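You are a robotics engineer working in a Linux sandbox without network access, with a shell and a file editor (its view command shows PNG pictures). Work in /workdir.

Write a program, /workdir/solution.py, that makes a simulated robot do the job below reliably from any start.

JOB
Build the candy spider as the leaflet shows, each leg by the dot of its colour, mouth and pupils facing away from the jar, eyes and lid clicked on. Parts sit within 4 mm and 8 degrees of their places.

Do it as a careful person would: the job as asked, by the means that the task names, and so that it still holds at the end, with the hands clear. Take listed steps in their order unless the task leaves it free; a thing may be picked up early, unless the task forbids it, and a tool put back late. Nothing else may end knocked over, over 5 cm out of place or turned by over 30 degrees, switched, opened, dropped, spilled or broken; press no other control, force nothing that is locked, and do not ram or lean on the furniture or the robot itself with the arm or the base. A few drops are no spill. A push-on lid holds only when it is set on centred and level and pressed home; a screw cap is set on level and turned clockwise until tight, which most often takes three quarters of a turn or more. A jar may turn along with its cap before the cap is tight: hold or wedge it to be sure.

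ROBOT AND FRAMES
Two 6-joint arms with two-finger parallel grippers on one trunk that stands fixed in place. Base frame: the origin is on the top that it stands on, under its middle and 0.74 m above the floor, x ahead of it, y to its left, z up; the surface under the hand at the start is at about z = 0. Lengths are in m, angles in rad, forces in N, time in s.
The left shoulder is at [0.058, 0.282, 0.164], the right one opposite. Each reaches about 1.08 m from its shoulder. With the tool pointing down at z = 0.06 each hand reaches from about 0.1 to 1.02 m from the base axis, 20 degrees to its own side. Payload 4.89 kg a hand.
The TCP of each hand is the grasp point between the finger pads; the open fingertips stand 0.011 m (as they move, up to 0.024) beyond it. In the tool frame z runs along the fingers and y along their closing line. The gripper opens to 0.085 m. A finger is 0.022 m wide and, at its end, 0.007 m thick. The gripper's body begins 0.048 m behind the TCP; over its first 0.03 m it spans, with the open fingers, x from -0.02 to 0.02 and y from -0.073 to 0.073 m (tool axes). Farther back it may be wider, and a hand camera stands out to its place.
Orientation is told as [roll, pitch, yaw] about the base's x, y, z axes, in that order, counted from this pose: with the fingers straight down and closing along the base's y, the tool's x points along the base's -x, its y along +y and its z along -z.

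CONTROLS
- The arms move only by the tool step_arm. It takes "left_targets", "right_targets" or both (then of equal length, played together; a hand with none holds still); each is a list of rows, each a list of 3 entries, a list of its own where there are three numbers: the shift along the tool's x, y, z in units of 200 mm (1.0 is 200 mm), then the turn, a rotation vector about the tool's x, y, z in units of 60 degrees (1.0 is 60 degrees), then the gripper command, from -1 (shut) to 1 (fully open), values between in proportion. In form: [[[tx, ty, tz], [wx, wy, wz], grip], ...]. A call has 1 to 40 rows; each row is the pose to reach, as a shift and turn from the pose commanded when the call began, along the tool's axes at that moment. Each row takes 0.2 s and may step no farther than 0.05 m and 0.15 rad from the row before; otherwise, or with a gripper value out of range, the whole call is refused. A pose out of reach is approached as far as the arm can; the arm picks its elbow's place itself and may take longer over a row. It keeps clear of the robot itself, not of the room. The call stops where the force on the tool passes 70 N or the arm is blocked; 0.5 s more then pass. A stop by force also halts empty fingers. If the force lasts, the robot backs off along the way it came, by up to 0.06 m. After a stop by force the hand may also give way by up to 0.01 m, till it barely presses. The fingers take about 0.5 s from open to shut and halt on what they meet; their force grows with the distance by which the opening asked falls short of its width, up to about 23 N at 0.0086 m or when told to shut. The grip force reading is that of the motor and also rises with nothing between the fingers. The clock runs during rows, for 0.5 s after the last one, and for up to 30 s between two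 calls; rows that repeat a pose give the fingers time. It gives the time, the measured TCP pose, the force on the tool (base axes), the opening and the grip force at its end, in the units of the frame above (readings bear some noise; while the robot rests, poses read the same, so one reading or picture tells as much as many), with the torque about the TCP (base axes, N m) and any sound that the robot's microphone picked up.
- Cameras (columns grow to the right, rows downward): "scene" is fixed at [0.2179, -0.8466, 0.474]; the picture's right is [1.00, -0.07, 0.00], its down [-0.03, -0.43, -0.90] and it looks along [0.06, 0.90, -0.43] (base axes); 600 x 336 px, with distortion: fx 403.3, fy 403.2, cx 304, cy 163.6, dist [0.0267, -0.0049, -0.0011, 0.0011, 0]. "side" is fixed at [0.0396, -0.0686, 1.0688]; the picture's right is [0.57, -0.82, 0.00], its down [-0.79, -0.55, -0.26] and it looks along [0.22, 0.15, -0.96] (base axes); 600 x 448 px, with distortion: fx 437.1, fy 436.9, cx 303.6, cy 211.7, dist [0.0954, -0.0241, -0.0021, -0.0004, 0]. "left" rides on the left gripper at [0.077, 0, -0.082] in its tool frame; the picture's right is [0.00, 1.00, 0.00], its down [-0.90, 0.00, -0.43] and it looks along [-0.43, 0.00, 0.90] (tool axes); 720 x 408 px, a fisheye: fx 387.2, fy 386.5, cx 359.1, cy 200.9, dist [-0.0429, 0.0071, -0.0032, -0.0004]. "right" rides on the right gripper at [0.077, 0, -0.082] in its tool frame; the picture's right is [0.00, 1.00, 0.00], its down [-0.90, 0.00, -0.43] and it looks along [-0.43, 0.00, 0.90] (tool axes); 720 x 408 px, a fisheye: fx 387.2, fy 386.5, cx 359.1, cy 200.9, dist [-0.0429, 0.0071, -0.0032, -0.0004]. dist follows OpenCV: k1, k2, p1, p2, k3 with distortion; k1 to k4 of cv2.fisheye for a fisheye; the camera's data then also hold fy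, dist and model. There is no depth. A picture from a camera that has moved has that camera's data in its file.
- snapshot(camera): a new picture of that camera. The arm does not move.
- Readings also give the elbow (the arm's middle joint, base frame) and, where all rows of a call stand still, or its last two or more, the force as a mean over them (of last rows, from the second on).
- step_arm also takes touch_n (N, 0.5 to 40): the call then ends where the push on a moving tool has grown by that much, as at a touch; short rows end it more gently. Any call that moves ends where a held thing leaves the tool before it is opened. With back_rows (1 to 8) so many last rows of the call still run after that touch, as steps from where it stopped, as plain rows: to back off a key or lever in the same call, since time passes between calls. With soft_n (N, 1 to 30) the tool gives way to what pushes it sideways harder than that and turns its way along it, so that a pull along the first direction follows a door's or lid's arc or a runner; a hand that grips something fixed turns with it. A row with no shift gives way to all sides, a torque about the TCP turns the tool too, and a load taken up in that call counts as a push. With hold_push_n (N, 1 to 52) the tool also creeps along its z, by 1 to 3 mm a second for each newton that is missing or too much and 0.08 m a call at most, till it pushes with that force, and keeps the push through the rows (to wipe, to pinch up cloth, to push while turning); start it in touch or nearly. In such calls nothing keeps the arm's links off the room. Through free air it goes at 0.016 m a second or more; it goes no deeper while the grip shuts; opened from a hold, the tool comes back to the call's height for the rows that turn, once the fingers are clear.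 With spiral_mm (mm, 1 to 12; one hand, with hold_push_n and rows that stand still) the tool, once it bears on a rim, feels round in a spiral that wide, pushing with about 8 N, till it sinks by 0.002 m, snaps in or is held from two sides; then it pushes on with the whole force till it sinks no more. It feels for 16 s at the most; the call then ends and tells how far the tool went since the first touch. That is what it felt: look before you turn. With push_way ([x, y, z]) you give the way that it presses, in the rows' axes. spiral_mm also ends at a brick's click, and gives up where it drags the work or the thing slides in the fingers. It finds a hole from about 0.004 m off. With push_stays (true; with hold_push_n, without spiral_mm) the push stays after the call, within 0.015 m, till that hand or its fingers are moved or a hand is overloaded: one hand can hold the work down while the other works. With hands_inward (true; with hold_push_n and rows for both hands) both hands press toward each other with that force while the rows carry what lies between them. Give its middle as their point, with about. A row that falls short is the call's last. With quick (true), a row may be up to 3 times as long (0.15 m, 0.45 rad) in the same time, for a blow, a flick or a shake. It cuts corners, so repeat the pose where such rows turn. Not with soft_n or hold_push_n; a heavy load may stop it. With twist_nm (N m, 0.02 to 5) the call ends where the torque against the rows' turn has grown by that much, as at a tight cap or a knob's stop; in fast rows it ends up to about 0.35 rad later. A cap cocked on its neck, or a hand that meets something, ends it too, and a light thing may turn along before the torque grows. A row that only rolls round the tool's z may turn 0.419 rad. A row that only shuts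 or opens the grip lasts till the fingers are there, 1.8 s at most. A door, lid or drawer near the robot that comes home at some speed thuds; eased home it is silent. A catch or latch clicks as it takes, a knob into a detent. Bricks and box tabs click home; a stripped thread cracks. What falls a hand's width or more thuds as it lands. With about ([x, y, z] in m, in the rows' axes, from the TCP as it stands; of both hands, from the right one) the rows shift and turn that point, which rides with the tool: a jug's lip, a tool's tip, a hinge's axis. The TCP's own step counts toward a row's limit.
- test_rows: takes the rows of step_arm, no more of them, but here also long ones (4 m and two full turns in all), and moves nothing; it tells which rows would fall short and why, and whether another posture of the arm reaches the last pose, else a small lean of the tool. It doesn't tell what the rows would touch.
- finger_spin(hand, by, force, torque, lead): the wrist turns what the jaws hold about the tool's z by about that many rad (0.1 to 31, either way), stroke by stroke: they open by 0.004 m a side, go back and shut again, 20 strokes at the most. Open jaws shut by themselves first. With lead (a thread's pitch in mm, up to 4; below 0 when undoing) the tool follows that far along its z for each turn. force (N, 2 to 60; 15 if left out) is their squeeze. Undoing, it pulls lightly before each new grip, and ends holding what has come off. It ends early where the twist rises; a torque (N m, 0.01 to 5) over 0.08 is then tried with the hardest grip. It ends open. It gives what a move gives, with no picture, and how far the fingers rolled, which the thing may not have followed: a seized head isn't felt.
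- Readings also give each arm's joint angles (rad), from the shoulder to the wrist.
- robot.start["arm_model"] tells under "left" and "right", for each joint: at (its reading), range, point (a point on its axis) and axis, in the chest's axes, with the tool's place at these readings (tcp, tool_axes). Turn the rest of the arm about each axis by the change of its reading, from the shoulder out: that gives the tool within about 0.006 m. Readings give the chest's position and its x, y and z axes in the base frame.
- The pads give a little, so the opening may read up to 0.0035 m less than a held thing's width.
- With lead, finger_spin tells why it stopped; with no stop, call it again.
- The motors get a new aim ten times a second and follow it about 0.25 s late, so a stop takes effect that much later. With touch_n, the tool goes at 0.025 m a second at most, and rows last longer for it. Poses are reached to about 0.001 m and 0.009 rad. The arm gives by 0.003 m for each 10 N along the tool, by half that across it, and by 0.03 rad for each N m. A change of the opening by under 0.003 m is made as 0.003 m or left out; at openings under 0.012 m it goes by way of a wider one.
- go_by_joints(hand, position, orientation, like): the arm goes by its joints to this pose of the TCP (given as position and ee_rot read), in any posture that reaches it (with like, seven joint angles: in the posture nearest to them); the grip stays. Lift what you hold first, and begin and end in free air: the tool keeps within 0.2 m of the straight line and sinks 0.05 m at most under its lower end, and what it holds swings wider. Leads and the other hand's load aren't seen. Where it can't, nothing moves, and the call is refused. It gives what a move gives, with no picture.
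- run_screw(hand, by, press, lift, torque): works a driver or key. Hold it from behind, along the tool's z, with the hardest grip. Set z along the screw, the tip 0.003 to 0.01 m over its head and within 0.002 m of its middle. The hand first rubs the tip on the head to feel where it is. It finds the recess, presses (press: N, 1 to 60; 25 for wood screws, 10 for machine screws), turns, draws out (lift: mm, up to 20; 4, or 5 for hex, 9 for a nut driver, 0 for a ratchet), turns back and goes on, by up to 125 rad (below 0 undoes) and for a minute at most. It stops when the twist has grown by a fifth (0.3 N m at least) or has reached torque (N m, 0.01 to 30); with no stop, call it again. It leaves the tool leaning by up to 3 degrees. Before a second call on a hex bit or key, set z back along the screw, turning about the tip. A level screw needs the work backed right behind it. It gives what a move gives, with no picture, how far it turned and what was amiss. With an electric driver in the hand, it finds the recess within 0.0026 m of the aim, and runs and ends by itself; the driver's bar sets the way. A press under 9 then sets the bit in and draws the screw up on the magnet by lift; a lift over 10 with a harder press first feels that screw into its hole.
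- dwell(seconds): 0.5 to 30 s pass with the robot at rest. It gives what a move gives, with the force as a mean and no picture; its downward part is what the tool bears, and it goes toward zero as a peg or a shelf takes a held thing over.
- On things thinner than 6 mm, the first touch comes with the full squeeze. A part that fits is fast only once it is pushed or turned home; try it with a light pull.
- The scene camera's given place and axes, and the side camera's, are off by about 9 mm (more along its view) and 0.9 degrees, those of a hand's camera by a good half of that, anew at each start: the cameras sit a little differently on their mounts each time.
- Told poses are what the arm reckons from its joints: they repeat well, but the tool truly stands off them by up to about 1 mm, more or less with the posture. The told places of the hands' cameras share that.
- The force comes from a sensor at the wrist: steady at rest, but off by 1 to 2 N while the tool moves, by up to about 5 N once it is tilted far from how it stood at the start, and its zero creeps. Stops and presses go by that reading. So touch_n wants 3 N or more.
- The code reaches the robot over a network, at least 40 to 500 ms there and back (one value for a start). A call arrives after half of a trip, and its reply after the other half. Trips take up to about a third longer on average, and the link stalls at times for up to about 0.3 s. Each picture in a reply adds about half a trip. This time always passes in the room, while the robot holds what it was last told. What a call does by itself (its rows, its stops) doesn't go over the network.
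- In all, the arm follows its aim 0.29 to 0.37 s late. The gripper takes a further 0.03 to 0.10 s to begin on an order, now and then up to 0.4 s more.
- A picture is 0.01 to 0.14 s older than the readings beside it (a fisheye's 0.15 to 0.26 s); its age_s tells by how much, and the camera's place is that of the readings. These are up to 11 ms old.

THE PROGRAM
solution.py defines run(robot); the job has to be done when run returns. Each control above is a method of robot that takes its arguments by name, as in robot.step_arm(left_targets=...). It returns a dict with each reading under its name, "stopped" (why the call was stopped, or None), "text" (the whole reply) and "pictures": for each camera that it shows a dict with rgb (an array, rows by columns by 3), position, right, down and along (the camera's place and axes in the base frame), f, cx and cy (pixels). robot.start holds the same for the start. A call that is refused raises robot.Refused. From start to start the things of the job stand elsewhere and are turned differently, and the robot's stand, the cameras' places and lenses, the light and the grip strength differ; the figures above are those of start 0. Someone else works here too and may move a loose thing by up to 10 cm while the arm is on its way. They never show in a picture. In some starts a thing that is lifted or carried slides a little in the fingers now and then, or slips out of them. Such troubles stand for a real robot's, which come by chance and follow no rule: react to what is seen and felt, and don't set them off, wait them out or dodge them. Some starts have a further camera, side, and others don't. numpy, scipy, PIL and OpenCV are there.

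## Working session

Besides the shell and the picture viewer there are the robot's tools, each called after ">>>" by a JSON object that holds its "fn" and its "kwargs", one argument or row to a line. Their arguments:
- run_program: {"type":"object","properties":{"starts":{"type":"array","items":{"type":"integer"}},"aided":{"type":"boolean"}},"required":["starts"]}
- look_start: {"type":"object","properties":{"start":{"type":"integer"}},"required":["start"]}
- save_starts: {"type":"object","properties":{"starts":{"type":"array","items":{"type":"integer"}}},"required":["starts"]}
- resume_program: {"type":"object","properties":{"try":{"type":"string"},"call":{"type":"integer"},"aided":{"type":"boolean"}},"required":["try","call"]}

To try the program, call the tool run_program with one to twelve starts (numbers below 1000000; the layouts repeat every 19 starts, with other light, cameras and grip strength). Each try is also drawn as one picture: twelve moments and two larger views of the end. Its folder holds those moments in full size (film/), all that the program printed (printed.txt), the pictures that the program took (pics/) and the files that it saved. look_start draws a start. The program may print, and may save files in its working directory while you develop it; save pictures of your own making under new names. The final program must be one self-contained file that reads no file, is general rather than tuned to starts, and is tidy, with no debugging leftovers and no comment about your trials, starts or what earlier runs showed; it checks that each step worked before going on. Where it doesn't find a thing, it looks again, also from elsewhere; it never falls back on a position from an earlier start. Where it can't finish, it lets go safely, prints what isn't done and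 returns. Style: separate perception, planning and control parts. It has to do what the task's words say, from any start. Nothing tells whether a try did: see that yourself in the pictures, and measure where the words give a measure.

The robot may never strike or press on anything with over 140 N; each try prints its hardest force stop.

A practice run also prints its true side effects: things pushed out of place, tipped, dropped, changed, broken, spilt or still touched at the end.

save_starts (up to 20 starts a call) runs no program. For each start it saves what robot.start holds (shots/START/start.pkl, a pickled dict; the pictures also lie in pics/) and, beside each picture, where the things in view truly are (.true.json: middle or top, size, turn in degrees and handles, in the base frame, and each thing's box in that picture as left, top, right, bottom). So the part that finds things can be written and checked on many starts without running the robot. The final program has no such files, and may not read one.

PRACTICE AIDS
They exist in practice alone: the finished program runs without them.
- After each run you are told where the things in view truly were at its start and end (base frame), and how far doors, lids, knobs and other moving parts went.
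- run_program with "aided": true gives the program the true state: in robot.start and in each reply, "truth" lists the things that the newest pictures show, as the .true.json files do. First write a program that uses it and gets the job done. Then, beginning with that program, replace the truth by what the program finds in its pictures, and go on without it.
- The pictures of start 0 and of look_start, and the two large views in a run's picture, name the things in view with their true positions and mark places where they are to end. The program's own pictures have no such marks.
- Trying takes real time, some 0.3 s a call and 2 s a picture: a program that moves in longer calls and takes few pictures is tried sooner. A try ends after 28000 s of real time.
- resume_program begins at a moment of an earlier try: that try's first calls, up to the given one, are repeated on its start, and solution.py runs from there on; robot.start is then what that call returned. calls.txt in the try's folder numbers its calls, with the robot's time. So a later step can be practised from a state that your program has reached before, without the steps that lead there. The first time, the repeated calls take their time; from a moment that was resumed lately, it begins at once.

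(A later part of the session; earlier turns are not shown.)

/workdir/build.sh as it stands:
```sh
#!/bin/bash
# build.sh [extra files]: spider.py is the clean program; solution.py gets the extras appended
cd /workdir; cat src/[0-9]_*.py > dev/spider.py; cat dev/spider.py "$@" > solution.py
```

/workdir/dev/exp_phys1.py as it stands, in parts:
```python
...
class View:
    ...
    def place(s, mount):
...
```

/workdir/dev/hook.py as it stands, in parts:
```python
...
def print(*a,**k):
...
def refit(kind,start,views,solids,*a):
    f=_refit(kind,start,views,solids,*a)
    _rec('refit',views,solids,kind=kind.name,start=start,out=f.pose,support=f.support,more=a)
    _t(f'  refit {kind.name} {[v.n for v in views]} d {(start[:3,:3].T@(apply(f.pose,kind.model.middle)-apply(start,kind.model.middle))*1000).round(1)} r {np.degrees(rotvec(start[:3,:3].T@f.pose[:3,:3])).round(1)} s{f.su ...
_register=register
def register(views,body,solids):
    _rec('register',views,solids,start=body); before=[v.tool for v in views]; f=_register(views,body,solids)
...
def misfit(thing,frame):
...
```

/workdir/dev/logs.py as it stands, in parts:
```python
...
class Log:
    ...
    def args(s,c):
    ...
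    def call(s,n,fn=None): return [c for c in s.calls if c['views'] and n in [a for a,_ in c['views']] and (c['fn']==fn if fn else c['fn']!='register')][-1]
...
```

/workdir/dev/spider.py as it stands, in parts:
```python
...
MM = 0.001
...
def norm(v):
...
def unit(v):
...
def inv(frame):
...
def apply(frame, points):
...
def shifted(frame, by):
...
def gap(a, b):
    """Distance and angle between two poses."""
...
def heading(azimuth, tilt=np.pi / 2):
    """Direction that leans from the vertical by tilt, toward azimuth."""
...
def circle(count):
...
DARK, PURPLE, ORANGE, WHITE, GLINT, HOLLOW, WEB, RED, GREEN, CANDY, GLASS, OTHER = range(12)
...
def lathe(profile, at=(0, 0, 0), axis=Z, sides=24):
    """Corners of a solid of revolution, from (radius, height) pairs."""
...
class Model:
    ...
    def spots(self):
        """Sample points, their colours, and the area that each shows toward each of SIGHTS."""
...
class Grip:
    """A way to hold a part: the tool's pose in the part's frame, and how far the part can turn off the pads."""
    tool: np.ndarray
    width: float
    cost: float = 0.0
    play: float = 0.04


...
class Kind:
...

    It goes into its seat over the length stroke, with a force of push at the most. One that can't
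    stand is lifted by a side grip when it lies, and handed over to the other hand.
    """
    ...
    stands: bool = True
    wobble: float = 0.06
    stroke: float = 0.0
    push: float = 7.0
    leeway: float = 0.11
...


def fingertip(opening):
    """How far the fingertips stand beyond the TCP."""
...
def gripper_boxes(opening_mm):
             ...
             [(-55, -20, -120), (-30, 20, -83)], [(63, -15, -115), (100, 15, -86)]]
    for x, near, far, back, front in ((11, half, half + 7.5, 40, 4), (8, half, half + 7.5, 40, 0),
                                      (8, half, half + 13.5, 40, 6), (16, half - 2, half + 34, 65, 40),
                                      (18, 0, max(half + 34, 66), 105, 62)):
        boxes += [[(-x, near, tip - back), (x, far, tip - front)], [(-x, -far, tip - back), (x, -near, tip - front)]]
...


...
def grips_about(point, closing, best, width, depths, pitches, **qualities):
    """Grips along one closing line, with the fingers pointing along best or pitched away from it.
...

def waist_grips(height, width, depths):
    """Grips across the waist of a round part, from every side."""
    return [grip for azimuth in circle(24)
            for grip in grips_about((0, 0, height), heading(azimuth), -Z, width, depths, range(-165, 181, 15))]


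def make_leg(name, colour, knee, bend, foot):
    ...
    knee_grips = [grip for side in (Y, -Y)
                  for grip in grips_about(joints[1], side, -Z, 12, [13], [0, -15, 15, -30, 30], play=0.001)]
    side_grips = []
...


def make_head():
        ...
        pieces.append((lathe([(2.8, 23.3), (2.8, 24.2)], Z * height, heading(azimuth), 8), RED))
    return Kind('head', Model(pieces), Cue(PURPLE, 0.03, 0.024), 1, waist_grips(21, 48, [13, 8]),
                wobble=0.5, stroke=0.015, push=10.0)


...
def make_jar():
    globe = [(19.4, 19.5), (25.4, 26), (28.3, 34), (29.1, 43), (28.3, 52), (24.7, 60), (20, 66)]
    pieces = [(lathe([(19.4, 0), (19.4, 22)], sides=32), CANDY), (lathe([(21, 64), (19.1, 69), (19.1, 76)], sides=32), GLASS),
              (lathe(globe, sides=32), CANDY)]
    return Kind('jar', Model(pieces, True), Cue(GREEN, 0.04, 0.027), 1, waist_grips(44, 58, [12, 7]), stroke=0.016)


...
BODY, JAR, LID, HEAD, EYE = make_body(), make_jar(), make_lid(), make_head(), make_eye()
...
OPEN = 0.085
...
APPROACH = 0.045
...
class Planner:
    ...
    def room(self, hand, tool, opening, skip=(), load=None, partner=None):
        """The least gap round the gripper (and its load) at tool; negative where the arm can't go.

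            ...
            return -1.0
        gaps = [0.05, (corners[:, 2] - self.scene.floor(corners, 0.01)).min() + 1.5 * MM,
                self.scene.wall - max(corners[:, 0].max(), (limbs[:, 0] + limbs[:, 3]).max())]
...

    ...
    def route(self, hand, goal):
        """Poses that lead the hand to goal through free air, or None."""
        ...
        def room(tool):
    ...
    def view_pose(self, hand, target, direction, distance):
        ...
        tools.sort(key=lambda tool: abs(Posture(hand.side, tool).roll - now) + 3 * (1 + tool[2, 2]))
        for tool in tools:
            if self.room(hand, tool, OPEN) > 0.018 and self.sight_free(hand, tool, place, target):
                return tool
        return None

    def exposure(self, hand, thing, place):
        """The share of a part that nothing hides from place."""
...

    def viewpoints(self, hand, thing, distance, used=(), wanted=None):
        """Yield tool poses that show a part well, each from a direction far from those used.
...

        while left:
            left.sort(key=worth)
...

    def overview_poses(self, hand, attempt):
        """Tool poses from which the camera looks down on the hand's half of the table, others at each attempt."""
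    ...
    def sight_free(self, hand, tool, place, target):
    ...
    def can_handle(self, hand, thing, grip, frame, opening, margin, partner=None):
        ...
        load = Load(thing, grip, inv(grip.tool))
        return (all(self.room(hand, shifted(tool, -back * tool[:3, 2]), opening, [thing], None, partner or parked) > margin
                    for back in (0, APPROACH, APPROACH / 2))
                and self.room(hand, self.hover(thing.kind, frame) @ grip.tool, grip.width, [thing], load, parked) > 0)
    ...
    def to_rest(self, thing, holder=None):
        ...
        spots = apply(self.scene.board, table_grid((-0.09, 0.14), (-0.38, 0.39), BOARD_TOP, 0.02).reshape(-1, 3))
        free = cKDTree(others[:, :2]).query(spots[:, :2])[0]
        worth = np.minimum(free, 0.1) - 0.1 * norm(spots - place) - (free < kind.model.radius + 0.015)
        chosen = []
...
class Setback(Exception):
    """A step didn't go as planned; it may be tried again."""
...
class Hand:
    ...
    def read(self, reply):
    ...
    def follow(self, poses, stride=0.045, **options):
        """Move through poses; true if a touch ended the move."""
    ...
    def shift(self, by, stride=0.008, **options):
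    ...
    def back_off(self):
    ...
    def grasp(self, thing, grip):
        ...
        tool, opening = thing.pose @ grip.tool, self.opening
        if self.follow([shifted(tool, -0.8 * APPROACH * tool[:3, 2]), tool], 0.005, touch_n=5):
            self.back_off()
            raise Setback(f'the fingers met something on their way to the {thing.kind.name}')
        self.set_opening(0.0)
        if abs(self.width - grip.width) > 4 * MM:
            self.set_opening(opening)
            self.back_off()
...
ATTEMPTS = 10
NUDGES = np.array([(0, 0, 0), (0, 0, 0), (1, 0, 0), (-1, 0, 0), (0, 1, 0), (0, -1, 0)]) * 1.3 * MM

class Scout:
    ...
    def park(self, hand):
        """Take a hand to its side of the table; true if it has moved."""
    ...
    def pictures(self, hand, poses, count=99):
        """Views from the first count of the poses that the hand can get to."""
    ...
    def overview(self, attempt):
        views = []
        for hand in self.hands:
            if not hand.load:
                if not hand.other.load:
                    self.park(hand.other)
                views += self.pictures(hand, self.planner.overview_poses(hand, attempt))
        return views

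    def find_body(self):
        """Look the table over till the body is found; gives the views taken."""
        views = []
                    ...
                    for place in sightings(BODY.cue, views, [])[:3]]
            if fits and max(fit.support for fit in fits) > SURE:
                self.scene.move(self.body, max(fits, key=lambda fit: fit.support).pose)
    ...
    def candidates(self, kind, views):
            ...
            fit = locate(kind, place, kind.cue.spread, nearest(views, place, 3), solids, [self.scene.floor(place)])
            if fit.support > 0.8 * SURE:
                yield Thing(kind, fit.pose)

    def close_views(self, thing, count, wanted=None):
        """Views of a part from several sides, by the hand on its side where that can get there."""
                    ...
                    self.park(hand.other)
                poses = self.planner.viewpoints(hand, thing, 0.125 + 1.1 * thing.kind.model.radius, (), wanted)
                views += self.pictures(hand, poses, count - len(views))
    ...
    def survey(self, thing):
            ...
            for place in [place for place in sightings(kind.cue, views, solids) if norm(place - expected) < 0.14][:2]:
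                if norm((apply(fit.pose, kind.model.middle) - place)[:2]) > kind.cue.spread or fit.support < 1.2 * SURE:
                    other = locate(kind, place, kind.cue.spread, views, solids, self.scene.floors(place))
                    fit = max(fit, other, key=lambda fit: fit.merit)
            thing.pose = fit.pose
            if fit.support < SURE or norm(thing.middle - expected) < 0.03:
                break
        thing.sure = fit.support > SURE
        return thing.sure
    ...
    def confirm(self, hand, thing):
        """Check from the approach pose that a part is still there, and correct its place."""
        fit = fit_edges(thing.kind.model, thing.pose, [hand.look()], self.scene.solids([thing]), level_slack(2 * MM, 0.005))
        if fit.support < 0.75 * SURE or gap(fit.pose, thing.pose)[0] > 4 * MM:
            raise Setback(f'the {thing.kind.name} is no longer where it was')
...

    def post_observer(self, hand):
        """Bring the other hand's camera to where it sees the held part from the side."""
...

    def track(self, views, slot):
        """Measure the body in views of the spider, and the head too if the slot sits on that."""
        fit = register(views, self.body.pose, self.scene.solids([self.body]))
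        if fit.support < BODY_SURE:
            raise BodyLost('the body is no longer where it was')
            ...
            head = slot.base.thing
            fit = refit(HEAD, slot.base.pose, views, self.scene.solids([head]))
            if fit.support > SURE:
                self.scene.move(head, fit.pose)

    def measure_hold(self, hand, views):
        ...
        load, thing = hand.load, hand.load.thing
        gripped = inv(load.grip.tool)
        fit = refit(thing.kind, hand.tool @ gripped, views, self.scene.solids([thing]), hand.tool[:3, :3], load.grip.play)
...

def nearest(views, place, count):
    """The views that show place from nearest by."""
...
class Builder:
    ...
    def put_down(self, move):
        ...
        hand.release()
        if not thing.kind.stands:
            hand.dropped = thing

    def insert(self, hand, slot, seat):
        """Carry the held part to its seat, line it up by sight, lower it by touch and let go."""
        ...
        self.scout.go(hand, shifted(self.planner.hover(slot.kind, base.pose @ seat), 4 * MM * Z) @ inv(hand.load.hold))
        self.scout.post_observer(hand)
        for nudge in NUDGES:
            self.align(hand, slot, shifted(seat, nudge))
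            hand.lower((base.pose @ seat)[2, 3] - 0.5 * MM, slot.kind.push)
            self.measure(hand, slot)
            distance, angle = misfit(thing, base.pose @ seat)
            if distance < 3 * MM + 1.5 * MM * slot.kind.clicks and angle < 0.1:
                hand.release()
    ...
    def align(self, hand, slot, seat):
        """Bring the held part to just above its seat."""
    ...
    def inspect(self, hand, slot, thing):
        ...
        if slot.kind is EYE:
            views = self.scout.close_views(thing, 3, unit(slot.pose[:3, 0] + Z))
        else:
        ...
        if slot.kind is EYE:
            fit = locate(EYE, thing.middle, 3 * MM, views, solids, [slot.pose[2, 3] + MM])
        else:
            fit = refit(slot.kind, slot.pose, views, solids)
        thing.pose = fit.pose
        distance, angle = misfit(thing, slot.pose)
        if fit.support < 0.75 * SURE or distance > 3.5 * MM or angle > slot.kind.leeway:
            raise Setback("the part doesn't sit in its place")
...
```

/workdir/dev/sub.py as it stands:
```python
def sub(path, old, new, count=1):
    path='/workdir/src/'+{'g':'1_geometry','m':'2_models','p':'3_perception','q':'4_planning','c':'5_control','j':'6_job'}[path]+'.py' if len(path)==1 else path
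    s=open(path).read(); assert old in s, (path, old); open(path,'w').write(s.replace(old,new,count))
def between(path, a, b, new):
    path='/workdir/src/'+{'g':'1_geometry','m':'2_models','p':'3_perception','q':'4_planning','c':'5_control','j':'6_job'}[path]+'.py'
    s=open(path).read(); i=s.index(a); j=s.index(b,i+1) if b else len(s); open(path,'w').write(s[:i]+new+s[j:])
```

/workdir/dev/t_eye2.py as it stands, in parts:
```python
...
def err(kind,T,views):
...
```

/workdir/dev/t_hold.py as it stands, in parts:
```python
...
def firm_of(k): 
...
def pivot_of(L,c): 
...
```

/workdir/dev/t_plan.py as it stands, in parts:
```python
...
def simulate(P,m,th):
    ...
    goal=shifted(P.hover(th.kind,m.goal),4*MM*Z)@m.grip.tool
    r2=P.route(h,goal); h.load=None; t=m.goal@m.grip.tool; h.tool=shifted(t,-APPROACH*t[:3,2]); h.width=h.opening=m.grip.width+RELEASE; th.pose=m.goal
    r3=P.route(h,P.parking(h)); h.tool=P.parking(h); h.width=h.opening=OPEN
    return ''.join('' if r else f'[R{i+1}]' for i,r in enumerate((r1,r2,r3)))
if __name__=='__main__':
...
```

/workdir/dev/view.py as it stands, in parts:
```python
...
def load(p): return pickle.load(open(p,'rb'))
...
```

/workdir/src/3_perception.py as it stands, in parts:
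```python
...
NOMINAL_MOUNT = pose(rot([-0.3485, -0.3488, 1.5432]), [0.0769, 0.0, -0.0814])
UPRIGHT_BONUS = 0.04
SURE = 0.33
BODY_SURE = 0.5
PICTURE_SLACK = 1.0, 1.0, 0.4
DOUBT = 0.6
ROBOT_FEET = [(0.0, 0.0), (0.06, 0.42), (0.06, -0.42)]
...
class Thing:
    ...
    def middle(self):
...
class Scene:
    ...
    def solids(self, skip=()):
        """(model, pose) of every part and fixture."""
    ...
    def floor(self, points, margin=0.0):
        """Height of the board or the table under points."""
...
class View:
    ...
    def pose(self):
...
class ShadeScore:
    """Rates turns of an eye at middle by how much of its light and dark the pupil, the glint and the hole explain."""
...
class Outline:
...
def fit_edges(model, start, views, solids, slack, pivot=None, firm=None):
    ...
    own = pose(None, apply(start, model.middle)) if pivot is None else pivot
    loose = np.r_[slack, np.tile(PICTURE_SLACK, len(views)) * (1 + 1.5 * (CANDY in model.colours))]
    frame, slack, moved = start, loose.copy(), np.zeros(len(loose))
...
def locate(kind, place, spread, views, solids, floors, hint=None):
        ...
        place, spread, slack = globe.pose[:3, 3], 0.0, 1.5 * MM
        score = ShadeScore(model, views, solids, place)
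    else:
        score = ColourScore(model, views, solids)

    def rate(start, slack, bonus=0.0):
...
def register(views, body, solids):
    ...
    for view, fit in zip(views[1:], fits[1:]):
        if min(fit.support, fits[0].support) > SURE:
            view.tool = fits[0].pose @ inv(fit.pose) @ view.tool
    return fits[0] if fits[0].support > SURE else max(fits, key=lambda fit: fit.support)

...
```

View /workdir/v/o.png

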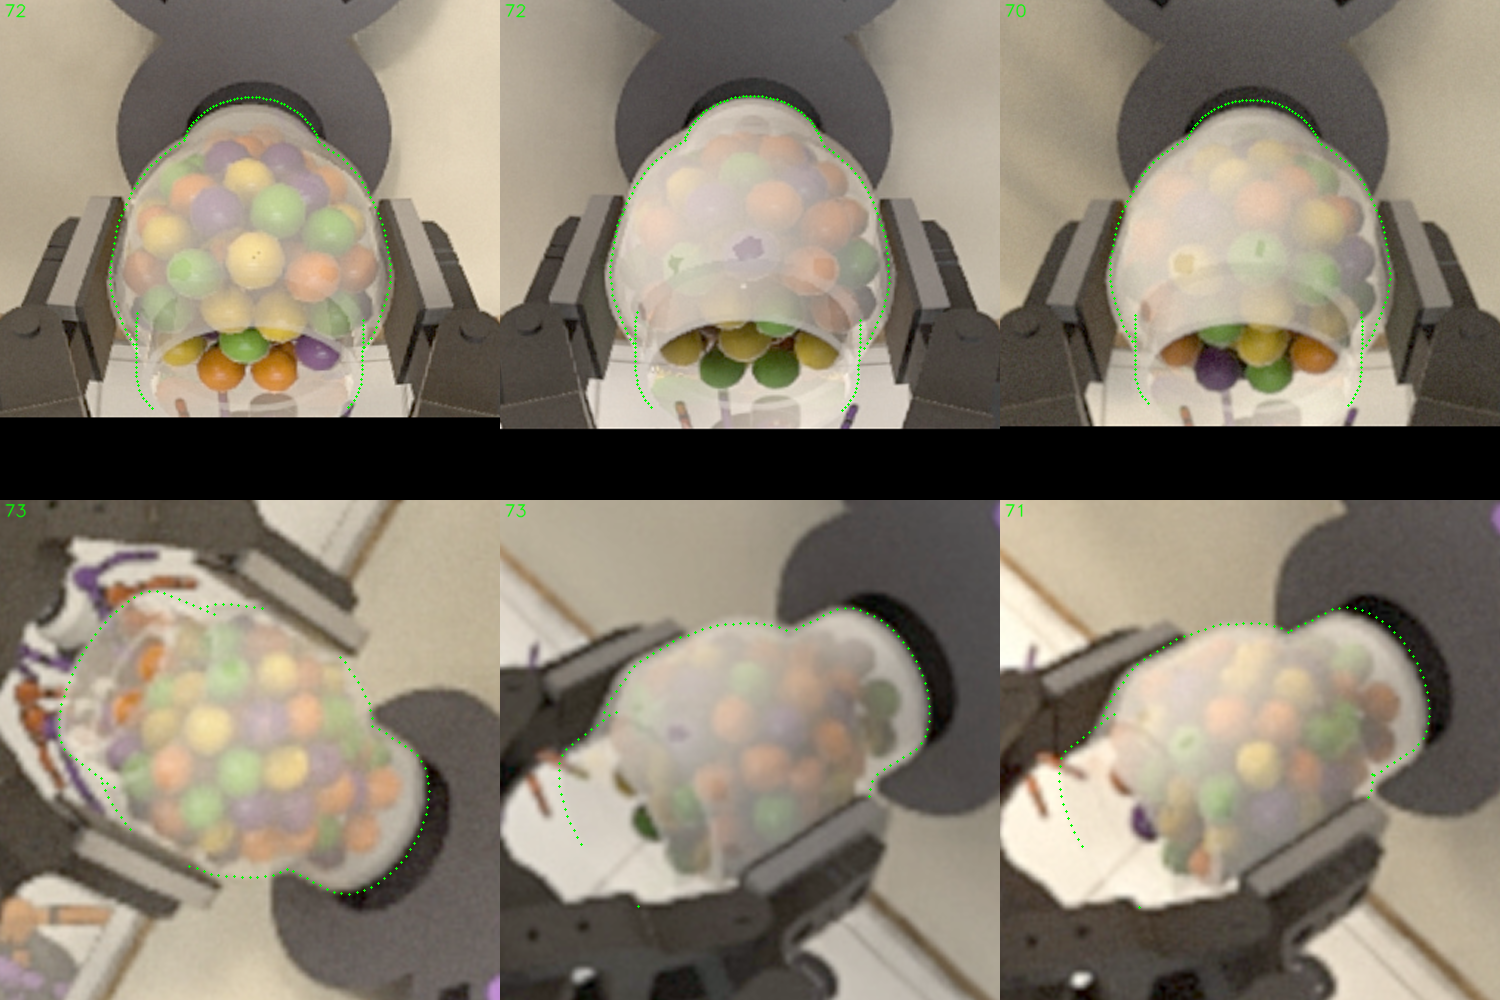

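```bash
cd /workdir && ./py - <<'EOF'
from t_hold import *
rows=[]
for run,n in (('018_start1',72),('018_start2',72),('018_start3',70)):
    L=Log(run); c=L.call(n,'refit'); V,S=L.args(c); cf=[x for x in L.calls if x['fn']=='confirm'][0]
    P=pivot_of(L,c); d=(cf['out']-cf['start'])[:3,3]; Tg=L.pics[cf['views'][0][0]]['tool']; dx=d@Tg[:3,0]; dz=d@Tg[:3,2]
    T=shifted(c['start'],-dx*P[:3,0]-dz*P[:3,2]); print(run,'confirm dx,dz',dx*1000,dz*1000, 'ERR',err(JAR,T,V))
    for v in V:
        o=Outline(v,JAR.model,T,S,8); off,tr=o.match(np.zeros(len(o.points)),3.0); off,tr=o.match(off,1.0)
        mm=norm(apply(T,o.points)-v.pose[:3,3])/387*1000
        z=(o.points[:,2]*1000)
        print(v.n,' '.join(f'{a}:{np.average((off*mm)[m],weights=tr[m]):.1f}' for a,b in ((-1,0.5),(0.5,19),(19,23),(23,28),(28,36),(36,46),(46,54),(54,62),(62,70),(70,77)) if (m:=(z>a)&(z<=b)).any() and tr[m].sum()>2))
EOF
```

```text
018_start1 confirm dx,dz 2.5167003384508 -0.12827914603773302 ERR (array([0.5897, 0.79  , 0.6167]), np.float64(-72.22923273771079), np.float64(0.11459155902717198), 1)
72 -1:0.8 23:-0.4 28:0.3 36:0.4 46:0.9 54:0.4 62:0.3 70:-0.3
73 -1:0.5 0.5:1.0 23:1.6 28:1.1 54:1.8 62:1.0 70:0.5
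018_start2 confirm dx,dz 0.43009443022050325 0.08023085651640025 ERR (array([-0.0167, -0.0346, -0.5678]), np.float64(165.88580656181875), np.float64(0.3668713979605676), 0)
72 -1:0.5 28:1.0 36:0.6 46:1.0 54:0.8 62:0.4 70:0.0
73 -1:0.4 0.5:1.1 23:1.3 28:1.2 36:0.6 46:1.4 54:1.4 62:0.8 70:0.6
018_start3 confirm dx,dz 1.81992809104146 -0.15353301579270098 ERR (array([ 0.4064,  0.1946, -0.0053]), np.float64(70.82812506636452), np.float64(0.05729577950627251), 0)
70 -1:0.2 28:0.9 36:0.3 46:0.9 54:1.0 62:0.5 70:-0.1
71 -1:0.2 0.5:1.1 23:1.1 28:0.6 36:0.3 46:1.2 54:1.4 62:0.7 70:1.2
```

```bash
cd /workdir && ./py - <<'EOF'
from sub import *
sub('m','[(19.4, 19.5), (25.4, 26), (28.3, 34), (29.1, 43), (28.3, 52), (24.7, 60), (20, 66)]','[(20.1, 19.5), (26.2, 26), (28.7, 34), (29.9, 43), (29.2, 52), (25.2, 60), (20.2, 66)]')
sub('m','lathe([(19.4, 0), (19.4, 22)]','lathe([(20, 0), (20, 22)]')
EOF
./build.sh; ./py - <<'EOF'
from t_hold import *
for run,n in (('018_start1',72),('018_start2',72),('018_start3',70)):
    L=Log(run)
    for c in L.calls:
        if c.get('kind')!='jar': continue
        V,S=L.args(c)
        if c['fn']=='locate': f=locate(JAR,c['place'],c['spread'],V,S,c['floors'],c['hint'])
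        elif c['fn']=='confirm': f=fit_edges(JAR.model,c['start'],V,S,level_slack(2*MM,0.005))
        else: f=refit(JAR,c['start'],V,S,pivot_of(L,c) if c['more'] else pose(None,apply(c['start'],JAR.model.middle)),firm_of(JAR))
        e=err(JAR,f.pose,V); print(run,c['fn'],V[0].n,f'{f.support:.2f}',e[0].round(1),round(e[2],1),e[3])
EOF
```

```text
018_start1 locate 12 0.57 [1.2 0.9 0.9] 5.3 0
018_start1 locate 56 0.47 [0.8 0.5 0.1] 0.2 0
018_start1 confirm 64 0.45 [2.  1.2 0.1] 0.2 0
018_start1 refit 72 0.54 [0.1 0.8 0.8] 0.4 1
018_start1 refit 77 0.47 [-1.7  0.6  1.6] 1.1 1
018_start1 refit 81 0.52 [-0.8  0.7  0.8] 0.3 0
018_start2 locate 12 0.56 [ 3.1 -4.1 -6.8] 167.5 0
018_start2 locate 56 0.53 [-0.6 -0.3 -0.1] 0.1 0
018_start2 confirm 65 0.57 [ 0.4 -0.1 -0.3] 0.2 0
018_start2 refit 72 0.55 [-0.2 -0.1 -0.5] 0.3 0
018_start2 refit 76 0.54 [-0.1 -0.6 -0.3] 3.3 3
018_start2 refit 80 0.55 [-0.5 -0.1  1.7] 0.4 1
018_start2 refit 84 0.57 [-3.4  0.1  2. ] 0.7 4
018_start2 refit 88 0.44 [-3.1  0.5  1.5] 0.4 4
018_start2 refit 92 0.58 [-0.6  0.   0.3] 0.4 0
018_start3 locate 12 0.46 [ 5.7 -3.  -2.3] 160.8 0
018_start3 locate 54 0.47 [ 0.3 -0.5  0. ] 0.1 0
018_start3 confirm 62 0.43 [-0.7 -0.3 -0. ] 0.3 0
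018_start3 refit 70 0.59 [0.8 0.2 0.3] 0.4 0
018_start3 refit 74 0.54 [-0.1 -0.2  0.3] 3.7 4
018_start3 refit 78 0.55 [-1.   0.   0.8] 1.3 2
018_start3 refit 82 0.51 [-2.6 -0.   1.7] 0.9 4
018_start3 refit 86 0.42 [-2.8  0.3  1.8] 0.3 4
018_start3 refit 89 0.49 [-2.9  0.3  2. ] 0.8 4
018_start3 refit 93 0.52 [-2.3  0.2  1.7] 0.5 4
018_start3 refit 96 0.44 [-3.4  0.5  1.7] 0.1 4
018_start3 refit 100 0.56 [-3. -0.  2.] 1.8 2
018_start3 refit 105 0.44 [-2.9  0.6  1.8] 0.5 4
018_start3 refit 108 0.53 [-2.7  0.3  1.5] 0.6 4
018_start3 refit 111 0.54 [-2.5  0.   1.6] 0.1 4
018_start3 refit 115 0.48 [-2.5 -0.1  2. ] 0.3 4
018_start3 refit 119 0.58 [-0.2 -0.   0.4] 0.2 0
```

```bash
cd /workdir && ./py - <<'EOF'
from sub import *
# models
sub('m','''    """A way to hold a part: the tool's pose in the part's frame, and how far the part can turn off the pads."""''','''    """A way to hold a part: the tool's pose in the part's frame, and how far the part may turn as the pads take it."""''')
sub('m','    play: float = 0.04\n','    play: float = 0.008\n')
sub('m','play=0.001)','play=0.002)')
sub('m','''    for x, near, far, back, front in ((11, half, half + 7.5, 40, 4), (8, half, half + 7.5, 40, 0),
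                                      (8, half, half + 13.5, 40, 6), (16, half - 2, half + 34, 65, 40),
                                      (18, 0, max(half + 34, 66), 105, 62)):''','''    for x, near, far, back, front in ((11, half, half + 7.5, 40, 0), (8, half, half + 13.5, 40, 6),
                                      (16, half - 2, half + 34, 65, 40), (18, 0, max(half + 34, 66), 105, 62)):''')
sub('m','''def waist_grips(height, width, depths):''','''def waist_grips(height, width, depths, **qualities):''')
sub('m','''            for grip in grips_about((0, 0, height), heading(azimuth), -Z, width, depths, range(-165, 181, 15))]''','''            for grip in grips_about((0, 0, height), heading(azimuth), -Z, width, depths, range(-165, 181, 15), **qualities)]''')
sub('m','waist_grips(21, 48, [13, 8]),','waist_grips(21, 48, [13, 8], play=0.015),')
sub('m','''1, waist_grips(44, 58, [12, 7]), stroke=0.016)''','''1, waist_grips(44, 58, [12, 7]),
                lies_on=np.array([heading(azimuth, tilt) for azimuth in circle(8) for tilt in (1.3, 1.85)]), stroke=0.016)''')
sub('p',"np.tile(PICTURE_SLACK, len(views)) * (1 + 1.5 * (CANDY in model.colours))]","np.tile(PICTURE_SLACK, len(views))]")
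EOF
./build.sh; ./py - <<'EOF'
from t_hold import *
for run,n in (('018_start1',72),('018_start2',72),('018_start3',70)):
    L=Log(run)
    for c in L.calls:
        if c.get('kind')!='jar': continue
        V,S=L.args(c)
        if c['fn']=='locate': f=locate(JAR,c['place'],c['spread'],V,S,c['floors'],c['hint'])
        elif c['fn']=='confirm': f=fit_edges(JAR.model,c['start'],V,S,level_slack(2*MM,0.005))
        else: f=refit(JAR,c['start'],V,S,pivot_of(L,c) if c['more'] else pose(None,apply(c['start'],JAR.model.middle)),firm_of(JAR))
        e=err(JAR,f.pose,V); print(run,c['fn'],V[0].n,f'{f.support:.2f}',e[0].round(1),round(e[2],1),e[3])
EOF
grep -v '^    #' runs/018_start2/trace.txt | cut -c1-190 | awk '/^== jar/{f=1} /^== lid/{f=0} f' | grep -v '  register'
```

```text
018_start1 locate 12 0.48 [ 2.6 -1.8 -0.2] 0.0 0
018_start1 locate 56 0.46 [0.7 0.1 0.3] 0.2 0
018_start1 confirm 64 0.46 [1.7 1.6 0.1] 0.3 0
018_start1 refit 72 0.54 [0.3 0.8 0.9] 0.5 1
018_start1 refit 77 0.45 [-2.   0.6  2. ] 1.1 1
018_start1 refit 81 0.52 [-1.2  0.6  1.1] 0.3 0
018_start2 locate 12 0.50 [ 2.9 -1.6 -0.1] 0.0 0
018_start2 locate 56 0.52 [-0.3 -0.2 -0.1] 0.2 0
018_start2 confirm 65 0.56 [-0.  -0.2 -0.4] 0.1 0
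018_start2 refit 72 0.56 [-0.3 -0.1  0.2] 0.4 0
018_start2 refit 76 0.54 [ 0.1 -0.5 -0.2] 3.3 3
018_start2 refit 80 0.56 [-0.  -0.3  1.6] 0.4 1
018_start2 refit 84 0.58 [-3.2  0.1  2.2] 0.7 4
018_start2 refit 88 0.44 [-3.3  0.9  1.5] 0.5 4
018_start2 refit 92 0.59 [-1.5  0.3  0.6] 0.3 0
018_start3 locate 12 0.39 [ 3.3 -2.9 -0.2] 0.0 0
018_start3 locate 54 0.47 [ 0.2 -0.3  0. ] 0.0 0
018_start3 confirm 62 0.42 [-0.5 -0.3 -0. ] 0.3 0
018_start3 refit 70 0.56 [0.8 0.1 0.6] 0.2 0
018_start3 refit 74 0.54 [ 0.6 -0.2  0.1] 3.7 4
018_start3 refit 78 0.54 [-0.4 -0.   0.8] 1.4 2
018_start3 refit 82 0.57 [-2.5 -0.   1.8] 0.4 4
018_start3 refit 86 0.43 [-3.   1.3  1.6] 0.3 4
018_start3 refit 89 0.49 [-3.1  1.2  2. ] 0.5 4
018_start3 refit 93 0.42 [-2.7  1.4  1.2] 0.3 4
018_start3 refit 96 0.46 [-3.7  1.5  1.7] 0.5 4
018_start3 refit 100 0.57 [-2.7  0.1  2.1] 2.0 2
018_start3 refit 105 0.47 [-3.2  1.5  1.9] 0.2 4
018_start3 refit 108 0.54 [-2.5  0.4  1.6] 0.4 4
018_start3 refit 111 0.58 [-2.4  0.   1.8] 0.3 4
018_start3 refit 115 0.49 [-2.3 -0.   2. ] 0.3 4
018_start3 refit 119 0.61 [-1.2  0.2  0.7] 0.4 0
== jar (call 53, 56s)
  locate jar [56, 59, 61] at [ 0.3947 -0.4961  0.0439] tilt 0 s0.49 m0.79 ERR [-0.3 -0.1 -0.1] tilt 0.3/0 1.1s
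  choose jar of 12: right cl [-0.5   0.87  0.  ] po [ 0.  0. -1.] at [0.    0.    0.051] open 0.082 goal [ 0.382 -0.11   0.012] tilt 0 0.1s
  confirm jar [65] d [ 0.4  0.2 -0.1] s0.56 ERR [ 0.2  0.1 -0.2] tilt 0.2/0
  refit jar [72, 73] d [-2.7 -1.6  2.7] r [ 1.7 -3.   0.1] s0.42 ERR [-3.6 -0.   2. ] tilt 3.7/0
  misfit jar 7.7mm 3.6deg tip [-0.9 -0.4  7. ] rot [ 2.  -3.   0.1]
  refit jar [76, 77] d [-3.4 -1.5  1.8] r [-0.4  0.5 -0.2] s0.54 ERR [-3.9 -0.2  1.8] tilt 4.1/3
  misfit jar 0.8mm 4.3deg tip [-3.1 -1.6 -0.3] rot [-2.1  3.7 -0.2]
  refit jar [80, 81] d [ 0.5  0.2 -0.1] r [ 2.2 -4.4 -0.1] s0.47 ERR [-3.2 -0.2  1.6] tilt 5.2/1
  misfit jar 1.1mm 5.0deg tip [3.9 1.9 0.5] rot [ 2.2 -4.4 -0.4]
  refit jar [84, 85] d [-0.  -0.1 -0.4] r [ 0.  -0.5 -0.2] s0.51 ERR [-3.6 -0.   1.7] tilt 0.9/4
  misfit jar 0.9mm 0.6deg tip [ 0.9  0.3 -0.7] rot [ 0.2 -0.5 -0. ]
  lower short 2.5 1.7s
  refit jar [88, 89] d [-0.3 -0.4  0.2] r [-1.   1.  -0.2] s0.48 ERR [-3.4  0.2  1.9] tilt 1.0/4
  misfit jar 2.7mm 1.3deg tip [-1.7 -0.8  2.5] rot [-0.8  1.1 -0.1]
  refit jar [92, 93] d [-2.2  0.5 -0. ] r [-0.3  3.8 -0. ] s0.56 ERR [-2.6  0.5  0.3] tilt 3.4/0
  misfit jar 2.3mm 3.8deg tip [-4.7  0.3  0.1] rot [-0.3  3.8 -0. ]
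```

```bash
cd /workdir && ./py - <<'EOF'
from sub import *
# planning
sub('q',"(corners[:, 2] - self.scene.floor(corners, 0.01)).min() + 1.5 * MM,","(corners[:, 2] - self.scene.floor(corners, 0.01)).min(),")
sub('q','''        return (all(self.room(hand, shifted(tool, -back * tool[:3, 2]), opening, [thing], None, partner or parked) > margin
                    for back in (0, APPROACH, APPROACH / 2))''','''        return (all(self.room(hand, shifted(tool, -back * tool[:3, 2]), width, [thing], None, partner or parked) > margin
                    for back, width in ((0, opening), (APPROACH, opening), (APPROACH / 2, opening), (0, grip.width)))''')
sub('q','''        free = cKDTree(others[:, :2]).query(spots[:, :2])[0]
''','''        spots = spots[norm(spots[:, None, :2] - ROBOT_FEET).min(1) > 0.28]
        free = cKDTree(others[:, :2]).query(spots[:, :2])[0]
''')
sub('q','''        for tool in tools:
            if self.room(hand, tool, OPEN) > 0.018 and self.sight_free(hand, tool, place, target):
                return tool
        return None
''','''        partners = [(shifted(hand.other.tool, Z * lift), hand.other.width) for lift in ((0, -0.03, 0.03) if hand.other.load else (0,))]
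        for tool in tools:
            if (all(self.room(hand, tool, OPEN, partner=partner) > 0.018 for partner in partners)
                    and self.sight_free(hand, tool, place, target)):
                return tool
        return None
''')
between('q','    def viewpoints(','        while left:','''    def viewpoints(self, hand, thing, distance, liking=None):
        """Yield tool poses that show a part well, each from a direction far from those before.

        liking rates the direction of the first; without it, that is near where the camera is now.
        """
        target, used = thing.middle, []
        directions = [heading(azimuth, tilt) for tilt in (0.45, 0.75, 1.0) for azimuth in circle(12)] + [heading(0, 0.05)]
        left = [(direction, self.exposure(hand, thing, target + direction * distance)) for direction in directions]
        near = unit(apply(hand.tool, hand.camera.mount[:3, 3]) - target)

        def worth(option):
            direction, shown = option
            if used:
                return 2 * shown - max(0.2, *(used @ direction)) + 0.1 * direction @ near
            return 2 * shown + (liking(direction) if liking else direction @ near)

''')
sub('q','''    def overview_poses(''','''    def observer_poses(self, hand):
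        """Poses from which the other hand sees best how the held part might have slid along the pads."""
        own = unit(apply(hand.tool, hand.camera.mount[:3, 3]) - hand.load.thing.middle)
        return self.viewpoints(hand.other, hand.load.thing, 0.2, lambda way: 1.5 * abs(way @ hand.tool[:3, 1]) - max(0.2, way @ own))

    def overview_poses(''')
# job
between('j','    def post_observer(','    def track(','')
sub('j','        self.scout.post_observer(hand)\n','        self.scout.pictures(hand.other, self.planner.observer_poses(hand), 1)\n')
sub('j','def close_views(self, thing, count, wanted=None):','def close_views(self, thing, count, liking=None):')
sub('j','0.125 + 1.1 * thing.kind.model.radius, (), wanted)','0.125 + 1.1 * thing.kind.model.radius, liking)')
sub('j','self.scout.close_views(thing, 3, unit(slot.pose[:3, 0] + Z))','self.scout.close_views(thing, 3, lambda way: 1.4 * way @ (slot.pose[:3, 0] + Z))')
sub('j','''            fit = refit(HEAD, slot.base.pose, views, self.scene.solids([head]))''','''            fit = refit_seated(HEAD, slot.base.pose, views, self.scene.solids([head]))''')
sub('j','fit = refit(slot.kind, slot.pose, views, solids)','fit = refit_seated(slot.kind, slot.pose, views, solids)')
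sub('p','def register(','''def refit_seated(kind, seat, views, solids):
    return refit(kind, seat, views, solids, seat, free_slack(0.7 * MM, 0.012))


def refit_held(kind, grip, tool, views, solids):
    firm = 0.5 * MM, 0.3 * MM, 0.5 * MM, grip.play, max(grip.play, 0.006), grip.play
    return refit(kind, tool @ inv(grip.tool), views, solids, tool @ pose(None, Z * (fingertip(grip.width) - 0.011)), firm)


def register(''')
between('j','        gripped = inv(load.grip.tool)','def nearest(','''        fit = refit_held(thing.kind, load.grip, hand.tool, views, self.scene.solids([thing]))
        if fit.support < 0.75 * SURE:
            raise Setback(f"the {thing.kind.name} doesn't lie in the fingers as it should")
        thing.pose, load.hold = fit.pose, inv(hand.tool) @ fit.pose
        distance, angle = gap(load.hold, inv(load.grip.tool))
        if distance > 6 * MM or angle > 0.12:
            load.grip = replace(load.grip, tool=inv(load.hold), play=0.03)


''')
sub('j','''        """Check from the approach pose that a part is still there, and correct its place."""''','''        """Check from the approach pose that a part is still there; a leg's place is corrected too."""''')
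sub('j','''was')
        thing.pose = fit.pose
''','''was')
        if not thing.kind.stands:
            thing.pose = fit.pose
''')
sub('j','''NUDGES = np.array([(0, 0, 0), (0, 0, 0), (1, 0, 0), (-1, 0, 0), (0, 1, 0), (0, -1, 0)]) * 1.3 * MM''',
 '''NUDGES = np.array([(0, 0), (1.5, 0), (-1.5, 0), (0, 1.3), (0, -1.3), (3, 0), (-3, 0), (1.5, 1.3), (-1.5, -1.3)]) * MM''')
sub('j','''            self.align(hand, slot, shifted(seat, nudge))
''','''            self.align(hand, slot, shifted(seat, base.pose[:3, :3].T @ (hand.tool[:3, :2] @ nudge * (X + Y))))
''')
sub('j','''            distance, angle = misfit(thing, base.pose @ seat)
            if distance < 3 * MM + 1.5 * MM * slot.kind.clicks and angle < 0.1:''','''            distance, angle = misfit(thing, base.pose @ seat)
            if (thing.pose - base.pose @ seat)[2, 3] < 3 * MM + 1.5 * MM * slot.kind.clicks and distance < 6 * MM and angle < 0.12:''')
sub('j','''        for hand in self.hands:
            if hand.load or (isinstance(setback, Mishap) and hand.tool[2, 3] < 0.2):
                hand.shift(0.03 * Z, touch_n=15)
''','''        for hand in self.hands:
            if isinstance(setback, Mishap) and hand.tool[2, 3] < 0.2 and not hand.load:
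                hand.shift(0.03 * Z, touch_n=15)
        for hand in self.hands:
            if hand.load:
                if not hand.other.load:
                    self.scout.park(hand.other)
                hand.shift(0.03 * Z, touch_n=15)
''')
# control
sub('c','''        if self.follow([shifted(tool, -0.8 * APPROACH * tool[:3, 2]), tool], 0.005, touch_n=5):
            self.back_off()
            raise Setback(f'the fingers met something on their way to the {thing.kind.name}')
''','''        if self.follow([shifted(tool, -0.8 * APPROACH * tool[:3, 2]), tool], 0.005, touch_n=5):
            if gap(self.tool, tool)[0] > 2.5 * MM:
                self.back_off()
                raise Setback(f'the fingers met something on their way to the {thing.kind.name}')
            grip = replace(grip, tool=inv(thing.pose) @ self.aim)
''')
sub('p','''        score = ShadeScore(model, views, solids, place)
''','''        score = ShadeScore(model, views, solids, place)
        if place[2] > 0.03:
            floors = [place[2] - model.middle[2]]
''')
sub('j','''            fit = locate(EYE, thing.middle, 3 * MM, views, solids, [slot.pose[2, 3] + MM])''','''            fit = locate(EYE, thing.middle, 3 * MM, views, solids, [slot.pose[2, 3]])''')
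# hook
h=open('dev/hook.py').read()
h=h.replace("out=f.pose,support=f.support,more=a)","out=f.pose,support=f.support,more=a,held=a[1][1]<0.5*MM)")
open('dev/hook.py','w').write(h)
EOF
./build.sh; ./py - <<'EOF'
from t_hold import *
from collections import defaultdict
D=defaultdict(list)
for run in ('018_start1','018_start2','018_start3'):
    L=Log(run)
    for c in L.calls:
        if c['fn']=='locate':
            V,S=L.args(c); k=NAMES[c['kind']]; f=locate(k,c['place'],c['spread'],V,S,c['floors'],c['hint']); e=err(k,f.pose,V)
            D[k.name,'far' if V[0].pose[2,3]>0.33 else 'near',norm(e[0])<8].append(round(f.support,2) if abs(e[2]-e[3])<12 or norm(e[0])>8 else -round(f.support,2))
for k in sorted(D): print(k,np.sort(D[k]))
EOF
```

```text
('body', 'far', np.False_) [0.06]
('body', 'far', np.True_) [0.83 0.85 0.86]
('eye', 'far', np.True_) [-0.7  -0.69 -0.68 -0.65 -0.65 -0.64 -0.56]
('eye', 'near', np.False_) [0.14 0.15 0.18 0.18 0.19 0.21 0.21 0.22 0.23 0.23 0.23 0.23 0.24 0.24 0.26 0.26 0.27 0.28 0.28 0.28 0.28 0.28 0.3  0.3  0.3  0.31 0.32 0.33 0.33 0.37 0.37]
('eye', 'near', np.True_) [0.54 0.59 0.6  0.61 0.62 0.63 0.63 0.63 0.63 0.64 0.64 0.65 0.65 0.65 0.66 0.66 0.66 0.67 0.67 0.67 0.68 0.68 0.68 0.68 0.68 0.68 0.68 0.69 0.7  0.7  0.7  0.7  0.7  0.7  0.71 0.71 0.71 0.71 0.72
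 0.72 0.72 0.73 0.73 0.74 0.74]
('head', 'far', np.True_) [0.49 0.68 0.73]
('head', 'near', np.True_) [0.57 0.61 0.62 0.65 0.68]
('jar', 'far', np.True_) [0.39 0.48 0.5 ]
('jar', 'near', np.True_) [0.46 0.47 0.52]
('lid', 'far', np.True_) [0.83 0.85 0.86]
('lid', 'near', np.False_) [0.02]
('lid', 'near', np.True_) [0.82 0.83 0.84 0.87 0.87 0.88 0.89 0.89 0.9  0.9 ]
```

```bash
cd /workdir && grep -n 'SURE' src/*.py && ./py - <<'EOF'
from sub import *
sub('m','''    It goes into its seat over the length stroke, with a force of push at the most. One that can't
    stand is lifted by a side grip when it lies, and handed over to the other hand.''','''    It counts as seen where the share proof of its outline lies on edges. It goes into its seat over
    the length stroke, with a force of push at the most. One that can't stand is lifted by a side
    grip when it lies, and handed over to the other hand.''')
sub('m','    wobble: float = 0.06\n','    wobble: float = 0.06\n    proof: float = 0.44\n')
sub('m','for tilt in (1.3, 1.85)]), stroke=0.016)','for tilt in (1.3, 1.85)]),\n                proof=0.36, stroke=0.016)')
sub('p','SURE = 0.33\nBODY_SURE = 0.5\n','')
sub('p','        if min(fit.support, fits[0].support) > SURE:','        if min(fit.support, fits[0].support) > BODY.proof:')
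sub('p','fits[0].support > SURE else','fits[0].support > BODY.proof else')
sub('j','max(fit.support for fit in fits) > SURE:','max(fit.support for fit in fits) > 0.75 * BODY.proof:')
sub('j','if fit.support > 0.8 * SURE:','if fit.support > 0.75 * kind.proof:')
sub('j','or fit.support < 1.2 * SURE:','or fit.support < 1.2 * kind.proof:')
sub('j','if fit.support < SURE or norm','if fit.support < 0.75 * kind.proof or norm')
sub('j','thing.sure = fit.support > SURE','thing.sure = fit.support > kind.proof')
sub('j','if fit.support < 0.75 * SURE or gap(','if fit.support < 0.7 * thing.kind.proof or gap(')
sub('j','if fit.support < BODY_SURE:','if fit.support < BODY.proof:')
sub('j','            if fit.support > SURE:\n','            if fit.support > 0.75 * HEAD.proof:\n')
sub('j','        if fit.support < 0.75 * SURE:\n','        if fit.support < 0.6 * thing.kind.proof:\n')
sub('j','if fit.support < 0.75 * SURE or distance','if fit.support < 0.7 * slot.kind.proof or distance')
s=open('dev/t_plan.py').read()
s=s.replace("r2=P.route(h,goal); h.load=None;","r2=P.route(h,goal); h.tool=goal; th.pose=goal@h.load.hold; ob=next(P.observer_poses(h),None); d=None if ob is None else unit(apply(ob,NOMINAL_MOUNT[:3,3])-th.middle)@goal[:3,:3]; info='(-)' if ob is None else f'({d[0]*10:.0f},{abs(d[1])*10:.0f}{\"\" if P.route(h.other,ob) else \"!\"})'; h.load=None;").replace("return ''.join(","return info+''.join(")
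open('dev/t_plan.py','w').write(s)
EOF
grep -n SURE src/*.py; ./build.sh dev/hook.py; timeout 560 ./py dev/t_plan.py
```

```text
src/3_perception.py:7:SURE = 0.33
src/3_perception.py:8:BODY_SURE = 0.5
src/3_perception.py:535:        if min(fit.support, fits[0].support) > SURE:
src/3_perception.py:537:    return fits[0] if fits[0].support > SURE else max(fits, key=lambda fit: fit.support)
src/6_job.py:68:            if fits and max(fit.support for fit in fits) > SURE:
src/6_job.py:97:            if fit.support > 0.8 * SURE:
src/6_job.py:122:                if norm((apply(fit.pose, kind.model.middle) - place)[:2]) > kind.cue.spread or fit.support < 1.2 * SURE:
src/6_job.py:126:            if fit.support < SURE or norm(thing.middle - expected) < 0.03:
src/6_job.py:128:        thing.sure = fit.support > SURE
src/6_job.py:164:        if fit.support < 0.75 * SURE or gap(fit.pose, thing.pose)[0] > 4 * MM:
src/6_job.py:172:        if fit.support < BODY_SURE:
src/6_job.py:178:            if fit.support > SURE:
src/6_job.py:185:        if fit.support < 0.75 * SURE:
src/6_job.py:348:        if fit.support < 0.75 * SURE or distance > 3.5 * MM or angle > slot.kind.leeway:
0 r0i(-7,4) lid:NONE NONE r0i(-2,8) r0i(-6,6) r0i(-2,8) r0i(-6,6) l0i(-7,5) l0i(-5,7) l0o(-3,8) l0i(-5,7) l15o(5,7) l15o(7,6) l0o(8,2) 18.7
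1 r0i(-7,4) r0o(-6,6) r0i(-2,8) r0i(-6,6!) r0i(-2,8) r0i(-2,8!) l0i(-7,5) l0i(-5,7) l0o(-3,8) l0i(-5,7) l15o(7,6) l0o(-8,2) l0o(-6,6) 13.8
2 r0i(-7,4) lid:NONE NONE r0i(-2,8) r0i(2,8) r0i(-2,8) r15i(-7,6) l0i(-7,5) l0i(-5,7) l0i(-3,8) l0i(-7,5!) l0o(-4,7!) l0o(-8,2) l15o(-6,2) 24.2
3 r0i(-7,4) lid:NONE NONE r0i(-2,8) r0i(-6,6!) r0i(-2,8) r0i(-6,6) l0i(-7,5) l0i(-5,7) l0i(-3,8) l0i(-7,5!) l15o(-5,7) l0o(-7,2) l0o(8,2) 15.1
4 r0i(-7,4) lid:NONE NONE r0i(-2,8) r0i(2,8) r0i(-2,8) r0i(-2,8) l0i(-7,5) l0i(-5,7) r0i(-5,7) l0i(-7,5!) l15o(-4,6) l0o(-8,2) l0o(-6,6) 19.0
5 r0i(-7,4) lid:NONE NONE r0i(-2,8) r0i(-6,6!) r0i(-2,8) r0i(-6,6) l0i(-7,5) l0i(-5,7) l0i(-3,8) l0i(-7,5!) head:rest(-8,4) l0o(-4,7) l0o(-7,4) l0o(8,2) 18.8
6 r0i(-7,4) r0o(-8,2) r0i(-2,8) r0i(-6,6!) r0i(-2,8) r0i(-2,8!) l0i(-7,5) l0i(-5,7) l0o(-3,8) l0i(-5,7) head:rest(-2,6) l0o(-4,7) l0o(-8,2) right eye:rest(-8,2) l0o(-6,6) 20.6
7 r0i(-7,4) lid:NONE NONE r0i(-2,8) r0i(-6,6!) r0i(-2,8) r0i(-2,8!) l0i(-7,5) l0i(-5,7) l0o(-3,8) l0i(-5,7) head:rest(-8,4) l0o(-4,7) l0o(-8,2) l0o(-6,6) 18.3
8 r0i(-7,4) lid:NONE NONE r0i(-2,8) r0i(-6,6!) r0i(-2,8) r0i(-2,8!) l0i(-7,5) l0i(-5,7) l0o(-3,8) l0i(-5,7) head:rest(-8,4) l0o(-4,7) l0o(-8,2) l0o(-6,6) 21.3
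9 r0i(-4,7) lid:NONE NONE r0i(-2,8) r0i(-6,6!) r0i(-2,8) r0i(-2,8!) l0i(-7,5) l0i(-5,7) l0o(-3,8) l0i(-5,7) head:rest(-8,4) l0o(-4,7) l0o(-8,2) l0o(-6,6) 23.9
10 r0i(-4,7) lid:NONE NONE r0i(-2,8) r0i(-6,6!) r0i(-2,8) r0i(-6,6) l0i(-7,5) l0i(-5,7) l0i(-3,8) l0i(-7,5!) l15o(-6,4) l0o(-7,4) l0o(8,2) 14.1
11 r0i(-7,4) lid:NONE NONE r0i(-2,8) r0i(-6,6!) r0i(-2,8) r0i(-6,6) l0i(-7,5) l0i(-5,7) l0i(-3,8) l0i(-7,5!) l15o(-7,6) l0o(-7,4) l0o(8,2) 16.9
12 r0i(-7,4) lid:NONE NONE r0i(-2,8) r0i(2,8) r0i(-2,8) r15i(-7,6) l0i(-7,5) l0i(-5,7) l0i(-3,8) l0i(-7,5!) l0o(-4,7!) l0o(-8,2) right eye:rest(-5,5) l0o(-6,6) 23.8
13 r0i(-7,4) lid:NONE NONE r0i(-2,8) r0i(2,8) r0i(-2,8) r0i(-6,6) l0i(-7,5) l0i(-5,7) l0i(-3,8) l0i(-3,8!) l15o(5,7) l0o(-7,2) l0o(8,2) 13.2
14 r0i(-7,4) lid:NONE NONE r0i(-2,8) r0i(-6,6!) r0i(-2,8) r0i(-6,6) l0i(-7,5) l0i(-5,7) l0i(-3,8) l0i(-7,5!) l15o(7,6) l0o(-7,2) l0o(8,2) 17.7
15 r0i(-4,7) r15i(-6,4) r0i(-2,8) r0i(-6,6!) r0i(-2,8) r0i(-2,8!) l0i(-7,5) l0i(-5,7) l0o(-3,8) l0i(-5,7) l15o(7,6) l0o(-8,2) l0o(-6,6) 11.4
16 r0i(-7,4!) lid:NONE NONE r0i(-2,8) r0i(-6,6) r0i(-2,8) r0i(-6,6) l0i(-7,5) l0i(-5,7) l0o(-3,8) l0i(-5,7) head:rest(-8,4) l0o(-4,7) l0o(-8,2) l15o(-6,2) 24.5
17 r0i(-7,4) r0o(-6,6) r0i(-2,8) r0i(2,8) r0i(-2,8) r0i(-2,8) l0i(-7,5) l0i(-5,7) r0i(-5,7) l0i(-7,5!) l15o(5,7) l0o(-8,2) l0o(-6,6) 10.1
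18 r0i(-4,7) r0o(-6,6!) r0i(-2,8) r0i(-6,6!) r0i(-2,8) r0i(-2,8) l0i(-7,5) l0i(-5,7) l0o(-3,8) l0i(-5,7) head:rest(-6,7) l0o(-4,7) l0o(-8,2) l0o(-6,6) 15.4
```

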